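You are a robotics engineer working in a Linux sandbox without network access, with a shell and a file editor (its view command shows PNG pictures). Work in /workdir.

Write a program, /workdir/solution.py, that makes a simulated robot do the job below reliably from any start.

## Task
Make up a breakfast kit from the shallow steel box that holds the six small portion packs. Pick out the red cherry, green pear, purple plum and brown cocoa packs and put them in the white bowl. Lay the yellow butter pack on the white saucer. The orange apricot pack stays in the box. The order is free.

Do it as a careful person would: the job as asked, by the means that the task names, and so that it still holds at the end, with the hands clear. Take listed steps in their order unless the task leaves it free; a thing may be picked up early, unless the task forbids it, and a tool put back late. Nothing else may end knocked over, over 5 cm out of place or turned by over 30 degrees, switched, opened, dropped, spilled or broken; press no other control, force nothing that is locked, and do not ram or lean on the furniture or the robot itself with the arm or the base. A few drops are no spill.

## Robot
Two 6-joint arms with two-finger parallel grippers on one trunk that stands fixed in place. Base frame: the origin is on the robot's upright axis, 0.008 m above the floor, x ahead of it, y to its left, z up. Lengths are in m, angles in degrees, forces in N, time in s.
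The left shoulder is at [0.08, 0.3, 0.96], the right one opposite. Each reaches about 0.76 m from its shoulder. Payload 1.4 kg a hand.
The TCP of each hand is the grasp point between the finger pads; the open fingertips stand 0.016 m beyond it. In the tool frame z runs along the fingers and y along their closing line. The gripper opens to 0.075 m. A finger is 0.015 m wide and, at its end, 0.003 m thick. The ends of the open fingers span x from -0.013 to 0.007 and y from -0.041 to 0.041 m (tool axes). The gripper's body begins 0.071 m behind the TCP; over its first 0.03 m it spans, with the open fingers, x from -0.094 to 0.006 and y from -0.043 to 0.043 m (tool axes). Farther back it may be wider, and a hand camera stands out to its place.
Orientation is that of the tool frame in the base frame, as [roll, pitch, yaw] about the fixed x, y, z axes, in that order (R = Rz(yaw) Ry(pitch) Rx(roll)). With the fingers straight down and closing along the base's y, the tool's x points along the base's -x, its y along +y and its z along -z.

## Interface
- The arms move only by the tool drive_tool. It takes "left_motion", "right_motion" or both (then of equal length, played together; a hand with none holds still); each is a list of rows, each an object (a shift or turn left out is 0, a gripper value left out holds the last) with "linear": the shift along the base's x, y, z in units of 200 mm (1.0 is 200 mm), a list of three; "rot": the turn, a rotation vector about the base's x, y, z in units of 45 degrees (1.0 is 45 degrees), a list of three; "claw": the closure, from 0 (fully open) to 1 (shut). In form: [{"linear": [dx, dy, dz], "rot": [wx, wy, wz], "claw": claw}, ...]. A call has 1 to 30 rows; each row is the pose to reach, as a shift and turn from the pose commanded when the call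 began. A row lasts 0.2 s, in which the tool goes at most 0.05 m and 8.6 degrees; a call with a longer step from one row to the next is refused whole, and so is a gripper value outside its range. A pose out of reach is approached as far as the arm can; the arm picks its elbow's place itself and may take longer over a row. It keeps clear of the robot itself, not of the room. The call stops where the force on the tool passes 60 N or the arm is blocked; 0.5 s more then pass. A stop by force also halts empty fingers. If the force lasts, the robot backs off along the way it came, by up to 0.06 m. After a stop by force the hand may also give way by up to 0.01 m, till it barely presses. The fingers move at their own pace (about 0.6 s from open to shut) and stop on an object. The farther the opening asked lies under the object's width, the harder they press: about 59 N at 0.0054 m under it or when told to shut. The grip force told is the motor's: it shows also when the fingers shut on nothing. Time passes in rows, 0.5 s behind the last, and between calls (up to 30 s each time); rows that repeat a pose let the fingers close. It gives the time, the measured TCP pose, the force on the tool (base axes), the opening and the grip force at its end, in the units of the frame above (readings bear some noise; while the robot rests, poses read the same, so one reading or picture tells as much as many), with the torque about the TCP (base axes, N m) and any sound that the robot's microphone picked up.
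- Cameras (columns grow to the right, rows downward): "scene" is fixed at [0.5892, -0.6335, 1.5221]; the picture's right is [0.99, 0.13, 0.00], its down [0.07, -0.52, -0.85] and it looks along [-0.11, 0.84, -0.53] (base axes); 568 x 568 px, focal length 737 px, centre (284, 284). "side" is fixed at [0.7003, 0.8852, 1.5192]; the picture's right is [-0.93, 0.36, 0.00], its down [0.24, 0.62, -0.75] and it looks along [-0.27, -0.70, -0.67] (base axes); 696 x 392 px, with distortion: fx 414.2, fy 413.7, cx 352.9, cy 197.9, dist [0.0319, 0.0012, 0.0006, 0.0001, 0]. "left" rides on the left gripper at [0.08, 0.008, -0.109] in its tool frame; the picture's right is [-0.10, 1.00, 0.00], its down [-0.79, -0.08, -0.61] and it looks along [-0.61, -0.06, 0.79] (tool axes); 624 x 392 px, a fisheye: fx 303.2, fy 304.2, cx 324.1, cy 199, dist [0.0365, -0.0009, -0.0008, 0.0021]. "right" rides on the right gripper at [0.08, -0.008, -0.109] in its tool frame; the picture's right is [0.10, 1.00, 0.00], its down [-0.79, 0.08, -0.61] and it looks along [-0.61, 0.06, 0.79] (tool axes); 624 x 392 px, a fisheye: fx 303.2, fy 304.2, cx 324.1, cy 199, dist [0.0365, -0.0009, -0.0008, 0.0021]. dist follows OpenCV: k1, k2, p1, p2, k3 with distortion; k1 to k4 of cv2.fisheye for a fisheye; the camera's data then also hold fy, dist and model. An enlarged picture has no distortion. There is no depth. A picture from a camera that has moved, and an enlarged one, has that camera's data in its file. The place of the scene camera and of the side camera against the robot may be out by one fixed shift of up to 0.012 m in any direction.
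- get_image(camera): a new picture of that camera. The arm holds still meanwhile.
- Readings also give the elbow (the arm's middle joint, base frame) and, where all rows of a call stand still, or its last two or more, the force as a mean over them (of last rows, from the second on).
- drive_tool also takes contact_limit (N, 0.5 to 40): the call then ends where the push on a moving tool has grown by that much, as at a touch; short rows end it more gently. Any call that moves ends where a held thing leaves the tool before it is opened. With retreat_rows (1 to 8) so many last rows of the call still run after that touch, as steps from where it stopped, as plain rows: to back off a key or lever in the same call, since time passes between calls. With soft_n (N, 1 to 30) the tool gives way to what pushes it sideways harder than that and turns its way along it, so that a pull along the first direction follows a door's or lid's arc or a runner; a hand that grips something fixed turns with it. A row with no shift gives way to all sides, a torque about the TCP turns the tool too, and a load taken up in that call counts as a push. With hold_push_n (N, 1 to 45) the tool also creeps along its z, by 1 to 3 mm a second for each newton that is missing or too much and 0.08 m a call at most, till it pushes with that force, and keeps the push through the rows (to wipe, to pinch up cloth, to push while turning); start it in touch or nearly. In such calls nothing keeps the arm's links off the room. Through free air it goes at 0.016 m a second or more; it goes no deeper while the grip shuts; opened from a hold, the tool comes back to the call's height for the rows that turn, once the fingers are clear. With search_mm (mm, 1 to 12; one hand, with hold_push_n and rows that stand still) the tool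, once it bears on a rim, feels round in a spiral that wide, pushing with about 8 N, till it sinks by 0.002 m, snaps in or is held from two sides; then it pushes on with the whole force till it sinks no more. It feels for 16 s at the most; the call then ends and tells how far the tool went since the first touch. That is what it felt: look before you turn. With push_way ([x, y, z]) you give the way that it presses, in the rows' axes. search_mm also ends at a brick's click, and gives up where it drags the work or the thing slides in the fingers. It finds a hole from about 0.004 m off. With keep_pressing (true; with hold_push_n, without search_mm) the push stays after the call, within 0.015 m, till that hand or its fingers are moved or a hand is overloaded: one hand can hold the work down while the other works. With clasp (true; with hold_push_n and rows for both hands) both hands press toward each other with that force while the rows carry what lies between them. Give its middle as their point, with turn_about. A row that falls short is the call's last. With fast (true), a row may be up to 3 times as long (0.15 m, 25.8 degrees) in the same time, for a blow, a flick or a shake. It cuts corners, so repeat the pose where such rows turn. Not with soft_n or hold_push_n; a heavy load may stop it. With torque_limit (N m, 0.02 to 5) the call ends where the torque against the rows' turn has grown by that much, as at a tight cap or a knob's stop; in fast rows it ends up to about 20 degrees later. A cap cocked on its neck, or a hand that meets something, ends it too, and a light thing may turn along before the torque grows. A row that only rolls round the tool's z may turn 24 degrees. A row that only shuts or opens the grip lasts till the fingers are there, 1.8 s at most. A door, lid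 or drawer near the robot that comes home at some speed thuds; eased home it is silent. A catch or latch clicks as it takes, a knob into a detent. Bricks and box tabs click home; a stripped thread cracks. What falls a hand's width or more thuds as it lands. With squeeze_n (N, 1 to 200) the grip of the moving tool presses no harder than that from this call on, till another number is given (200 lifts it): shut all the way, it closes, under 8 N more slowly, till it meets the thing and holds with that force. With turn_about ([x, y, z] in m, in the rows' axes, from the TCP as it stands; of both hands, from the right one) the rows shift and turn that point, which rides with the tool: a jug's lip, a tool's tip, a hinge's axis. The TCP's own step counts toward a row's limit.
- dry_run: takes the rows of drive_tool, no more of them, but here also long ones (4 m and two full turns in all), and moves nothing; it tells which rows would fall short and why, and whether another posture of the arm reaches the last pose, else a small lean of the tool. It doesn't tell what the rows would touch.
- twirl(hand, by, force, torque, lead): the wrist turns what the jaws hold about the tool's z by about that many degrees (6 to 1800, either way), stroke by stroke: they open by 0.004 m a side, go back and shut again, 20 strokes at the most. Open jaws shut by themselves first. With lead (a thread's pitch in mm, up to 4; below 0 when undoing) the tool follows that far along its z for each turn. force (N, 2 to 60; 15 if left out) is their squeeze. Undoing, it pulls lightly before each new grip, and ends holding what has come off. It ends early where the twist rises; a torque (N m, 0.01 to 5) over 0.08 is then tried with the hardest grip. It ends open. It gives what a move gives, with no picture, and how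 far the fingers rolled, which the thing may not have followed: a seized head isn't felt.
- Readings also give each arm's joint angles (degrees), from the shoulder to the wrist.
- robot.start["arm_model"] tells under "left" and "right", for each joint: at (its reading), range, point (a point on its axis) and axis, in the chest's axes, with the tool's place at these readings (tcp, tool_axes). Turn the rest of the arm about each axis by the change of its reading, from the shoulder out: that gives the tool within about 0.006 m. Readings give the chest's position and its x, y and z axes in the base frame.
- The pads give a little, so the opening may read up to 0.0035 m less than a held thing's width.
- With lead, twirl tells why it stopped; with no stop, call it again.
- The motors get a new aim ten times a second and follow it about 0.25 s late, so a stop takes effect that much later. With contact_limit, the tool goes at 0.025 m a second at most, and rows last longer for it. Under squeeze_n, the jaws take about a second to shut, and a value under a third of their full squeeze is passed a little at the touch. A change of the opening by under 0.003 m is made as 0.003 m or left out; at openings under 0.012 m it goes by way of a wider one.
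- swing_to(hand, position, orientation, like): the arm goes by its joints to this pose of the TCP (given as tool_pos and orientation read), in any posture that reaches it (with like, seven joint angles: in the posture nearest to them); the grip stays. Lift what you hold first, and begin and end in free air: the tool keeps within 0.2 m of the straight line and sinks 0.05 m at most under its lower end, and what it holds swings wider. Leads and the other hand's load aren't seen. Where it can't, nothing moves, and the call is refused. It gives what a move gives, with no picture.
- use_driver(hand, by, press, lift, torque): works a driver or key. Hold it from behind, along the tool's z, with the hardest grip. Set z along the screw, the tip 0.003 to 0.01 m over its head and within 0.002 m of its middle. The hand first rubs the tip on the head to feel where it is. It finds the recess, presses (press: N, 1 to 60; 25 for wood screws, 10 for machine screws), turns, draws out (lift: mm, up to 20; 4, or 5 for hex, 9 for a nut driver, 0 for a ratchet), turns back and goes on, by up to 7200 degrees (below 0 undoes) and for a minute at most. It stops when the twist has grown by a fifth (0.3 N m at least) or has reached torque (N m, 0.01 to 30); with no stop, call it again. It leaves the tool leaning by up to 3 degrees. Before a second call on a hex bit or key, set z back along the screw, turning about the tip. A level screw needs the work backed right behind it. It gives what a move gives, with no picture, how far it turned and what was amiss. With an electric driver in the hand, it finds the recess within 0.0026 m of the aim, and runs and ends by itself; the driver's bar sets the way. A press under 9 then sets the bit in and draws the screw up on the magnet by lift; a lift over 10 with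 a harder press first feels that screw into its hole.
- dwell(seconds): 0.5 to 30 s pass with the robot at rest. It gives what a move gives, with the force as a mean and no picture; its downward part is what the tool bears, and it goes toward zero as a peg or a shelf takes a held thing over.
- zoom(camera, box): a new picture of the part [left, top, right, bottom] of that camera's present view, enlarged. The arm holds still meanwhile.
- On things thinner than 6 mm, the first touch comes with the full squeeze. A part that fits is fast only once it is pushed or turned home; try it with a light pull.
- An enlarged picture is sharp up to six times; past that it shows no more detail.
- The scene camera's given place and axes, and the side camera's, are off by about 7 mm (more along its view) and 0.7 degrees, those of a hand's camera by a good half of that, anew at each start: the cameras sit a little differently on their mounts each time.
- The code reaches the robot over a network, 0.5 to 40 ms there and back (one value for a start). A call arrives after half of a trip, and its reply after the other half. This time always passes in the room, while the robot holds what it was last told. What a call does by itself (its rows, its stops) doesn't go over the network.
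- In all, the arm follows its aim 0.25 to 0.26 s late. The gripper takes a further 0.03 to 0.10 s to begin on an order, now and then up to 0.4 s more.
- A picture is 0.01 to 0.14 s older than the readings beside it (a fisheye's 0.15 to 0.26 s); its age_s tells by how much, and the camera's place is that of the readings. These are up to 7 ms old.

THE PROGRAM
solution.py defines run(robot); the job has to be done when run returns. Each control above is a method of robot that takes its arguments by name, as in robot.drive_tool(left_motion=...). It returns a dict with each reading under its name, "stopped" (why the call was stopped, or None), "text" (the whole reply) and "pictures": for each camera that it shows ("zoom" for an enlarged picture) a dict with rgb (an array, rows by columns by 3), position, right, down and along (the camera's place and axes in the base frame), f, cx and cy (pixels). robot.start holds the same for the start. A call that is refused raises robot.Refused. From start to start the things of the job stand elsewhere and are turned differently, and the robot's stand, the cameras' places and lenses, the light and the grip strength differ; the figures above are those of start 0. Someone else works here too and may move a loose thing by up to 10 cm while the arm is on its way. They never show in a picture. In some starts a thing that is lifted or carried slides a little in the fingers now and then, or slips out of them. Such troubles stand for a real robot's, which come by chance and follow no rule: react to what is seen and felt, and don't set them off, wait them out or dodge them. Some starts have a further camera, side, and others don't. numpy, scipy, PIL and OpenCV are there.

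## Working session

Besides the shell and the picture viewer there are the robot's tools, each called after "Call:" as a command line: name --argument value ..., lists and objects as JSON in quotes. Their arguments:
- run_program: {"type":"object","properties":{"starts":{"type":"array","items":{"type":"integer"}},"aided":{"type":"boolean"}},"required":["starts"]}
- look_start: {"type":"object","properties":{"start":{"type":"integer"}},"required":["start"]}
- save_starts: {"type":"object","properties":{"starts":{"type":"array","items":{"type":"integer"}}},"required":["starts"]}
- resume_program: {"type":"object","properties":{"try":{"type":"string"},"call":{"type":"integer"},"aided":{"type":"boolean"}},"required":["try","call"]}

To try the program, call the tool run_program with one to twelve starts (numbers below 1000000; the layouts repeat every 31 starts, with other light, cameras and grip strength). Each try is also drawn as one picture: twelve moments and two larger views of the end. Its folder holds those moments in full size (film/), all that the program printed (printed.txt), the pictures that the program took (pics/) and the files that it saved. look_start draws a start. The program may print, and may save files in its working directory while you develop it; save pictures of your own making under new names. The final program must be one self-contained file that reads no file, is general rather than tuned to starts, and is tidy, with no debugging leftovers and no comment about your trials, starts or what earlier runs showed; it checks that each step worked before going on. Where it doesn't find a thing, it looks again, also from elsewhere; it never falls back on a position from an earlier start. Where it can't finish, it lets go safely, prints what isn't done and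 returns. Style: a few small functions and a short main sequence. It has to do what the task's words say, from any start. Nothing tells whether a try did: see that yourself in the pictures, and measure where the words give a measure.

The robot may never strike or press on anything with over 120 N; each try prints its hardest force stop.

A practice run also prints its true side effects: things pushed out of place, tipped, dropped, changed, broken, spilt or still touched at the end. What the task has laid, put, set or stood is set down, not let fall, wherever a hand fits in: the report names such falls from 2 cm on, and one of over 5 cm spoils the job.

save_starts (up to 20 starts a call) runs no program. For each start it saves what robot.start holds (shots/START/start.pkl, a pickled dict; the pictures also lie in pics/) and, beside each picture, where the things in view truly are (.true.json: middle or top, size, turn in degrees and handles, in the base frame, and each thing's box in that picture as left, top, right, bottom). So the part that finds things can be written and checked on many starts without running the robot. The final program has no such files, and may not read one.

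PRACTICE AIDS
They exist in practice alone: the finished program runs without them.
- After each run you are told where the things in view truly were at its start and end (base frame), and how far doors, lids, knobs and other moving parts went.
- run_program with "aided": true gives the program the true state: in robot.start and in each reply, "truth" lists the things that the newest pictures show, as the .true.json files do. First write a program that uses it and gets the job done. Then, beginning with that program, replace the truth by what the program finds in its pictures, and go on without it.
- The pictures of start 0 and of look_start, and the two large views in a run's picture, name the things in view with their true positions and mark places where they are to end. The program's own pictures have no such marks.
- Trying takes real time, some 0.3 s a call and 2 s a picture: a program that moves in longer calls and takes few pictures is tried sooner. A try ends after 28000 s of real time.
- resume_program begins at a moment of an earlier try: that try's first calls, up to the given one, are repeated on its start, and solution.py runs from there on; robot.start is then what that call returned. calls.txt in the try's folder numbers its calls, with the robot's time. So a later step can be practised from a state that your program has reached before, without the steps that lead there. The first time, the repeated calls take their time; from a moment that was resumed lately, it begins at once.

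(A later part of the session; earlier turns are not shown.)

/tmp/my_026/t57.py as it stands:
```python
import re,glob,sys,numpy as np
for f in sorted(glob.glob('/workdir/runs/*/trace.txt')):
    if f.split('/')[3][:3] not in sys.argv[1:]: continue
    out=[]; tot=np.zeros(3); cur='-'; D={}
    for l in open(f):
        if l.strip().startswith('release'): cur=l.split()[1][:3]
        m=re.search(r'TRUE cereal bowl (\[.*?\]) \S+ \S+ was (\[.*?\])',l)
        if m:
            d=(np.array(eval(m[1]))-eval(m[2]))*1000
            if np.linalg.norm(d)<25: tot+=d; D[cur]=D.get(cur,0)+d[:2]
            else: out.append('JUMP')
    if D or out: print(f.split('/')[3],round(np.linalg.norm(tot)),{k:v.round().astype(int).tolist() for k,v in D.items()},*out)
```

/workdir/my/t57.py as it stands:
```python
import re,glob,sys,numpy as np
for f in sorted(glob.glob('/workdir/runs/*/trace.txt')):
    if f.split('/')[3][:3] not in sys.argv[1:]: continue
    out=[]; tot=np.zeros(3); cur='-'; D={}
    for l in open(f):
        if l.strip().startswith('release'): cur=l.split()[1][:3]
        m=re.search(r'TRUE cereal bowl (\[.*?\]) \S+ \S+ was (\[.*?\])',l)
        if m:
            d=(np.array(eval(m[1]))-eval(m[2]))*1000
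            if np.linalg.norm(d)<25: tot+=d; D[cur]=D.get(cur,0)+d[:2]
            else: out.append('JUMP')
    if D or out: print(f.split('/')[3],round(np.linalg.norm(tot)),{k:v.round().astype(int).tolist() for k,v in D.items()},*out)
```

Call:
run_program --starts '[110,51,37,109,30]' --aided true

```text
start 110: the program ran to its end; ended at 212 s after 136 calls; force stops 0; side effects: none; picture: runs/029_start110/film.png
truly, at the start (base frame, m): cherry portion middle [0.592, 0.314, 0.88], turned 179.0 degrees; cereal bowl middle [0.566, 0.479, 0.898], turned -62.0 degrees; pear portion middle [0.591, 0.234, 0.88], turned 179.0 degrees; plum portion middle [0.589, 0.154, 0.88], turned 179.0 degrees; cocoa portion middle [0.666, 0.233, 0.88], turned 179.0 degrees; butter portion middle [0.668, 0.323, 0.88], turned 179.0 degrees; saucer middle [0.56, -0.004, 0.878], turned 1.0 degrees; probe thermometer middle [0.567, -0.323, 0.879], turned -91.0 degrees; fruit pan middle [0.631, 0.233, 0.883], turned -91.0 degrees; apricot portion middle [0.664, 0.143, 0.88], turned 179.0 degrees; salad counter top drawer middle [0.676, -0.328, 0.686], slid to 0.0 (shut 0.0, open 0.46); ice maker switch middle [0.717, -0.188, 0.949], turned to -0.0 degrees (shut 0.0, open 44.0); blending pot middle [0.642, -0.597, 0.924], turned 179.0 degrees; plate warmer door middle [0.502, 0.239, 0.506], turned to 0.0 degrees (shut 0.0, open 100.0); egg middle [0.6, 0.662, 0.891], turned -177.0 degrees; egg middle [0.661, 0.65, 0.892], turned 178.0 degrees
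truly, at the end (base frame, m): cherry portion middle [0.561, 0.496, 0.89], turned -158.0 degrees; cereal bowl middle [0.566, 0.479, 0.898], turned -62.0 degrees; pear portion middle [0.577, 0.466, 0.89], turned -155.0 degrees; plum portion middle [0.551, 0.492, 0.904], turned -158.0 degrees; cocoa portion middle [0.573, 0.456, 0.904], turned -154.0 degrees; butter portion middle [0.552, -0.006, 0.885], turned 147.0 degrees; saucer middle [0.56, -0.004, 0.878], turned 1.0 degrees; probe thermometer middle [0.567, -0.323, 0.879], turned -91.0 degrees; fruit pan middle [0.631, 0.233, 0.883], turned -91.0 degrees; apricot portion middle [0.664, 0.143, 0.88], turned 179.0 degrees; salad counter top drawer middle [0.676, -0.328, 0.686], slid to 0.0 (shut 0.0, open 0.46); ice maker switch middle [0.717, -0.188, 0.949], turned to -0.0 degrees (shut 0.0, open 44.0); blending pot middle [0.642, -0.597, 0.924], turned 179.0 degrees; egg middle [0.6, 0.662, 0.891], turned -177.0 degrees; egg middle [0.661, 0.65, 0.892], turned 178.0 degrees
truly, parts that move: salad counter top drawer slides from 0 (shut) to 460 (open) mm: 0 at the start, 0 to 0 on the way, 0 at the end; ice maker switch turns from 0 (shut) to 44 (open) degrees: -0 at the start, -0 to -0 on the way, -0 at the end; plate warmer door turns from 0 (shut) to 100 (open) degrees: 0 at the start, 0 to 0 on the way, 0 at the end; plate warmer dial turns from 0 (shut) to 180 (open) degrees: 0 at the start, 0 to 0 on the way, 0 at the end; ice maker lid turns from 0 (shut) to 100 (open) degrees: -0 at the start, -0 to -0 on the way, -0 at the end
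 1 ['done']

start 51: the program ran to its end; ended at 211 s after 130 calls; force stops 0; side effects: none; picture: runs/029_start51/film.png
truly, at the start (base frame, m): cherry portion middle [0.593, 0.227, 0.881], turned 175.0 degrees; cereal bowl middle [0.679, 0.384, 0.899], turned 171.0 degrees; pear portion middle [0.586, 0.148, 0.881], turned 175.0 degrees; plum portion middle [0.578, 0.068, 0.881], turned 175.0 degrees; cocoa portion middle [0.66, 0.141, 0.881], turned 175.0 degrees; butter portion middle [0.668, 0.23, 0.881], turned 175.0 degrees; saucer middle [0.611, -0.093, 0.879], turned 67.0 degrees; probe thermometer middle [0.523, -0.406, 0.881], turned -95.0 degrees; probe thermometer switch middle [0.487, -0.511, 0.878], turned to -0.0 degrees (shut 0.0, open 44.0); fruit pan middle [0.625, 0.144, 0.885], turned -95.0 degrees; salad counter top drawer middle [0.558, -0.412, 0.687], slid to 0.0729 (shut 0.0, open 0.46); ice maker switch middle [0.682, -0.283, 0.95], turned to -0.0 degrees (shut 0.0, open 44.0); side plate middle [0.56, -0.313, 0.638], turned -86.0 degrees; side plate middle [0.539, -0.51, 0.638], turned -91.0 degrees; apricot portion middle [0.652, 0.051, 0.881], turned 175.0 degrees; egg middle [0.625, 0.574, 0.893], turned 179.0 degrees
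truly, at the end (base frame, m): cherry portion middle [0.683, 0.396, 0.891], turned -172.0 degrees; cereal bowl middle [0.68, 0.383, 0.899], turned 171.0 degrees; pear portion middle [0.682, 0.362, 0.898], turned -172.0 degrees; plum portion middle [0.668, 0.401, 0.905], turned -162.0 degrees; cocoa portion middle [0.679, 0.353, 0.91], turned -177.0 degrees; butter portion middle [0.606, -0.098, 0.886], turned 141.0 degrees; saucer middle [0.611, -0.093, 0.879], turned 67.0 degrees; probe thermometer middle [0.523, -0.406, 0.881], turned -95.0 degrees; probe thermometer switch middle [0.487, -0.511, 0.878], turned to -0.0 degrees (shut 0.0, open 44.0); salad counter top drawer middle [0.558, -0.412, 0.687], slid to 0.0729 (shut 0.0, open 0.46); ice maker switch middle [0.682, -0.283, 0.95], turned to -0.0 degrees (shut 0.0, open 44.0); fruit pan middle [0.627, 0.144, 0.885], turned -95.0 degrees; side plate middle [0.56, -0.313, 0.638], turned -86.0 degrees; side plate middle [0.539, -0.51, 0.638], turned -91.0 degrees; egg middle [0.625, 0.574, 0.893], turned 179.0 degrees; apricot portion middle [0.653, 0.051, 0.881], turned 175.0 degrees
truly, parts that move: probe thermometer switch turns from 0 (shut) to 44 (open) degrees: -0 at the start, -0 to -0 on the way, -0 at the end; salad counter top drawer slides from 0 (shut) to 460 (open) mm: 72.9 at the start, 72.9 to 72.9 on the way, 72.9 at the end; ice maker switch turns from 0 (shut) to 44 (open) degrees: -0 at the start, -0 to -0 on the way, -0 at the end; plate warmer door turns from 0 (shut) to 100 (open) degrees: 0 at the start, 0 to 0 on the way, 0 at the end; plate warmer dial turns from 0 (shut) to 180 (open) degrees: 0 at the start, 0 to 0 on the way, 0 at the end
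 1 ['done']

start 37: the program ran to its end; ended at 200 s after 128 calls; force stops 0; side effects: none; picture: runs/029_start37/film.png
truly, at the start (base frame, m): cherry portion middle [0.527, 0.346, 0.868], turned -174.0 degrees; cereal bowl middle [0.565, 0.492, 0.886], turned -176.0 degrees; pear portion middle [0.535, 0.266, 0.868], turned -174.0 degrees; plum portion middle [0.543, 0.187, 0.868], turned -174.0 degrees; cocoa portion middle [0.61, 0.274, 0.868], turned -174.0 degrees; butter portion middle [0.6, 0.364, 0.868], turned -174.0 degrees; saucer middle [0.514, 0.051, 0.867], turned -175.0 degrees; probe thermometer middle [0.582, -0.289, 0.868], turned -84.0 degrees; egg middle [0.491, 0.692, 0.88], turned -170.0 degrees; egg middle [0.483, 0.766, 0.88], turned -169.0 degrees; egg pan middle [0.522, 0.756, 0.882], turned -84.0 degrees; egg middle [0.552, 0.688, 0.881], turned -175.0 degrees; ice maker switch middle [0.714, -0.137, 0.937], turned to -0.0 degrees (shut 0.0, open 44.0); salad counter top drawer middle [0.69, -0.28, 0.675], slid to 0.0 (shut 0.0, open 0.46); egg middle [0.475, 0.841, 0.88], turned -170.0 degrees; egg middle [0.544, 0.762, 0.881], turned -175.0 degrees
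truly, at the end (base frame, m): cherry portion middle [0.561, 0.507, 0.878], turned -157.0 degrees; cereal bowl middle [0.564, 0.49, 0.886], turned -176.0 degrees; pear portion middle [0.57, 0.475, 0.878], turned -157.0 degrees; plum portion middle [0.563, 0.513, 0.893], turned -157.0 degrees; cocoa portion middle [0.558, 0.472, 0.893], turned -152.0 degrees; butter portion middle [0.515, 0.043, 0.873], turned 151.0 degrees; saucer middle [0.515, 0.05, 0.867], turned -175.0 degrees; probe thermometer middle [0.582, -0.289, 0.868], turned -84.0 degrees; egg middle [0.491, 0.692, 0.88], turned -170.0 degrees; egg middle [0.483, 0.766, 0.88], turned -169.0 degrees; ice maker switch middle [0.714, -0.137, 0.937], turned to -0.0 degrees (shut 0.0, open 44.0); salad counter top drawer middle [0.69, -0.28, 0.675], slid to 0.0 (shut 0.0, open 0.46); egg pan middle [0.522, 0.756, 0.882], turned -84.0 degrees; egg middle [0.552, 0.688, 0.881], turned -175.0 degrees; egg middle [0.475, 0.841, 0.88], turned -170.0 degrees; blending pot middle [0.69, -0.552, 0.912], turned -174.0 degrees
truly, parts that move: ice maker switch turns from 0 (shut) to 44 (open) degrees: -0 at the start, -0 to -0 on the way, -0 at the end; salad counter top drawer slides from 0 (shut) to 460 (open) mm: 0 at the start, 0 to 0 on the way, 0 at the end; plate warmer door turns from 0 (shut) to 100 (open) degrees: 0 at the start, 0 to 0 on the way, 0 at the end; plate warmer dial turns from 0 (shut) to 180 (open) degrees: 0 at the start, 0 to 0 on the way, 0 at the end; egg boiler switch turns from 0 (shut) to 44 (open) degrees: -0 at the start, -0 to -0 on the way, -0 at the end
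 1 ['done']

start 109: the program ran to its end; ended at 267 s after 159 calls; force stops 0; side effects: none; picture: runs/029_start109/film.png
truly, at the start (base frame, m): cherry portion middle [0.557, 0.336, 0.869], turned -176.0 degrees; cereal bowl middle [0.612, 0.5, 0.887], turned 82.0 degrees; pear portion middle [0.562, 0.257, 0.869], turned -176.0 degrees; plum portion middle [0.567, 0.177, 0.869], turned -176.0 degrees; cocoa portion middle [0.637, 0.262, 0.869], turned -176.0 degrees; butter portion middle [0.631, 0.351, 0.869], turned -176.0 degrees; saucer middle [0.681, 0.024, 0.868], turned -83.0 degrees; probe thermometer middle [0.587, -0.3, 0.869], turned -86.0 degrees; egg middle [0.534, 0.684, 0.881], turned -172.0 degrees; egg middle [0.529, 0.758, 0.881], turned -171.0 degrees; ice maker switch middle [0.725, -0.153, 0.938], turned to -0.0 degrees (shut 0.0, open 44.0); salad counter top drawer middle [0.696, -0.296, 0.675], slid to 0.0 (shut 0.0, open 0.46); egg pan middle [0.567, 0.746, 0.883], turned -86.0 degrees; egg middle [0.524, 0.833, 0.881], turned -172.0 degrees; egg middle [0.595, 0.677, 0.882], turned -177.0 degrees; blending pot middle [0.685, -0.567, 0.913], turned -176.0 degrees
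truly, at the end (base frame, m): cherry portion middle [0.603, 0.516, 0.879], turned -158.0 degrees; cereal bowl middle [0.611, 0.501, 0.887], turned 82.0 degrees; pear portion middle [0.617, 0.484, 0.879], turned -160.0 degrees; plum portion middle [0.593, 0.513, 0.893], turned -160.0 degrees; cocoa portion middle [0.618, 0.478, 0.893], turned -160.0 degrees; butter portion middle [0.687, 0.015, 0.874], turned 155.0 degrees; saucer middle [0.681, 0.024, 0.868], turned -83.0 degrees; probe thermometer switch middle [0.569, -0.409, 0.866], turned to -0.0 degrees (shut 0.0, open 44.0); probe thermometer middle [0.587, -0.3, 0.869], turned -86.0 degrees; egg middle [0.534, 0.684, 0.881], turned -172.0 degrees; ice maker switch middle [0.725, -0.153, 0.938], turned to -0.0 degrees (shut 0.0, open 44.0); salad counter top drawer middle [0.696, -0.296, 0.675], slid to 0.0 (shut 0.0, open 0.46); egg middle [0.529, 0.758, 0.881], turned -171.0 degrees; blending pot middle [0.685, -0.567, 0.913], turned -176.0 degrees; egg pan middle [0.567, 0.746, 0.883], turned -86.0 degrees; egg middle [0.595, 0.677, 0.882], turned -177.0 degrees
truly, parts that move: ice maker switch turns from 0 (shut) to 44 (open) degrees: -0 at the start, -0 to -0 on the way, -0 at the end; salad counter top drawer slides from 0 (shut) to 460 (open) mm: 0 at the start, 0 to 0 on the way, 0 at the end; plate warmer door turns from 0 (shut) to 100 (open) degrees: 0 at the start, 0 to 0 on the way, 0 at the end; egg boiler switch turns from 0 (shut) to 44 (open) degrees: -0 at the start, -0 to -0 on the way, -0 at the end; plate warmer dial turns from 0 (shut) to 180 (open) degrees: 0 at the start, 0 to 0 on the way, 0 at the end; ice maker lid turns from 0 (shut) to 100 (open) degrees: -0 at the start, -0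 to -0 on the way, -0 at the end; probe thermometer switch turns from 0 (shut) to 44 (open) degrees: -0 at the start, -0 to -0 on the way, -0 at the end
cherry: stopped in row 6 (left hand): the held thing left th; cocoa: the fingers didn't get hold of it 3 ['done']

start 30: the program ran to its end; ended at 213 s after 127 calls; force stops 0; side effects: none; picture: runs/029_start30/film.png
truly, at the start (base frame, m): cherry portion middle [0.617, -0.161, 0.863], turned 142.0 degrees; cereal bowl middle [0.707, -0.024, 0.881], turned -44.0 degrees; pear portion middle [0.568, -0.224, 0.863], turned 142.0 degrees; plum portion middle [0.518, -0.286, 0.863], turned 142.0 degrees; cocoa portion middle [0.627, -0.27, 0.863], turned 142.0 degrees; butter portion middle [0.682, -0.199, 0.863], turned 142.0 degrees; saucer middle [0.473, -0.449, 0.862], turned 120.0 degrees; apricot portion middle [0.571, -0.341, 0.863], turned 142.0 degrees; fruit pan middle [0.599, -0.248, 0.867], turned -128.0 degrees; ice maker switch middle [0.415, -0.637, 0.932], turned to -0.0 degrees (shut 0.0, open 44.0); plate warmer door middle [0.5, -0.167, 0.49], turned to 0.0 degrees (shut 0.0, open 100.0)
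truly, at the end (base frame, m): cherry portion middle [0.691, -0.005, 0.873], turned -162.0 degrees; cereal bowl middle [0.696, -0.021, 0.881], turned -47.0 degrees; pear portion middle [0.702, -0.036, 0.873], turned -162.0 degrees; plum portion middle [0.694, 0.002, 0.887], turned -162.0 degrees; cocoa portion middle [0.688, -0.04, 0.887], turned -155.0 degrees; butter portion middle [0.477, -0.451, 0.868], turned 157.0 degrees; saucer middle [0.473, -0.449, 0.862], turned 120.0 degrees; apricot portion middle [0.571, -0.341, 0.863], turned 142.0 degrees; fruit pan middle [0.599, -0.248, 0.867], turned -128.0 degrees; ice maker switch middle [0.415, -0.637, 0.932], turned to -0.0 degrees (shut 0.0, open 44.0)
truly, parts that move: ice maker switch turns from 0 (shut) to 44 (open) degrees: -0 at the start, -0 to -0 on the way, -0 at the end; plate warmer door turns from 0 (shut) to 100 (open) degrees: 0 at the start, 0 to 0 on the way, 0 at the end; plate warmer dial turns from 0 (shut) to 180 (open) degrees: 0 at the start, 0 to 0 on the way, 0 at the end; ice maker lid turns from 0 (shut) to 100 (open) degrees: -0 at the start, -0 to -0 on the way, -0 at the end; salad counter top drawer slides from 0 (shut) to 460 (open) mm: 0 at the start, 0 to 0 on the way, 0 at the end
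 1 ['done']
```

```bash
cd /workdir && for s in 110 51 37 109 30; do echo == $s; python3 my/ev.py 029_start$s | grep -v '^   T\| G ' | sed 's/ lineup//; s/ 0$//' | tr '\n' '|'; echo; done; python3 my/t40.py 029 | head -5; python3 my/t57.py 029
```

```text
== 110
21 cherry 1.2 2.0|23 cherry 1.3 0.7|46 pear 1.3 0.0|69 plum 1.1 0.6|92 cocoa 1.3 5.7|94 cocoa 1.3 3.7|96 cocoa 1.4 0.8|118 butter 1.3 1.3|136 done|
== 51
15 cherry 0.9 10.5|38 pear 0.7 -30|61 plum 0.8 -4.9|84 cocoa 1.3 4.4|86 cocoa 1.3 5.3|88 cocoa 1.3 0.5|112 butter 1.3 1.9|130 done|
== 37
16 cherry 1.1 0.3|40 pear 1.3 0.9|63 plum 1.4 0.6|86 cocoa 1.5 0.7|110 butter 1.5 -1.8|128 done|
== 109
15 cherry 1.0 0.5|23 cherry: stopped in row 6 (left hand): the |33 cherry 1.0 1.5|56 pear 1.0 0.8|80 plum 1.1 0.4|103 cocoa 0.8 -5.7|108 cocoa: MISS|119 cocoa 1.5 0.3|141 butter 1.3 -0.2|159 done|
== 30
15 cherry 0.8 5.7|38 pear 0.9 -0.6|61 plum 0.9 -12.3|84 cocoa 1.2 1.0|107 butter 1.1 -3.6|109 butter 0.8 5.2|127 done|
109 ch   1   1   2 | ch   0   1  -0 | pe  -3  -0  -0 | pl  -3  -2  -1 | co  -2  -0  -1 | bu   2   1   1
110 ch   0   0   3 | pe  -0  -0   0 | pl  -2  -3  -3 | co  -4  -7   3 | bu   3  -1   2
30 ch   2   0   1 | pe   2   1   0 | pl  -0   1   2 | co   2  -1  -1 | bu   5   0  -2
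37 ch   1   3   4 | pe  -2  -4  -4 | pl  -8 -11 -11 | co  -8  -9  -8 | bu  -2  -3  -4
51 ch  -4  -3  -4 | pe  -9  -7  -5 | pl -13 -10 -10 | co -15 -17  -7 | bu  -8 -12  -5
029_start30 11 {'che': [-6, 5], 'plu': [-4, 3], 'coc': [-1, -5]}
```

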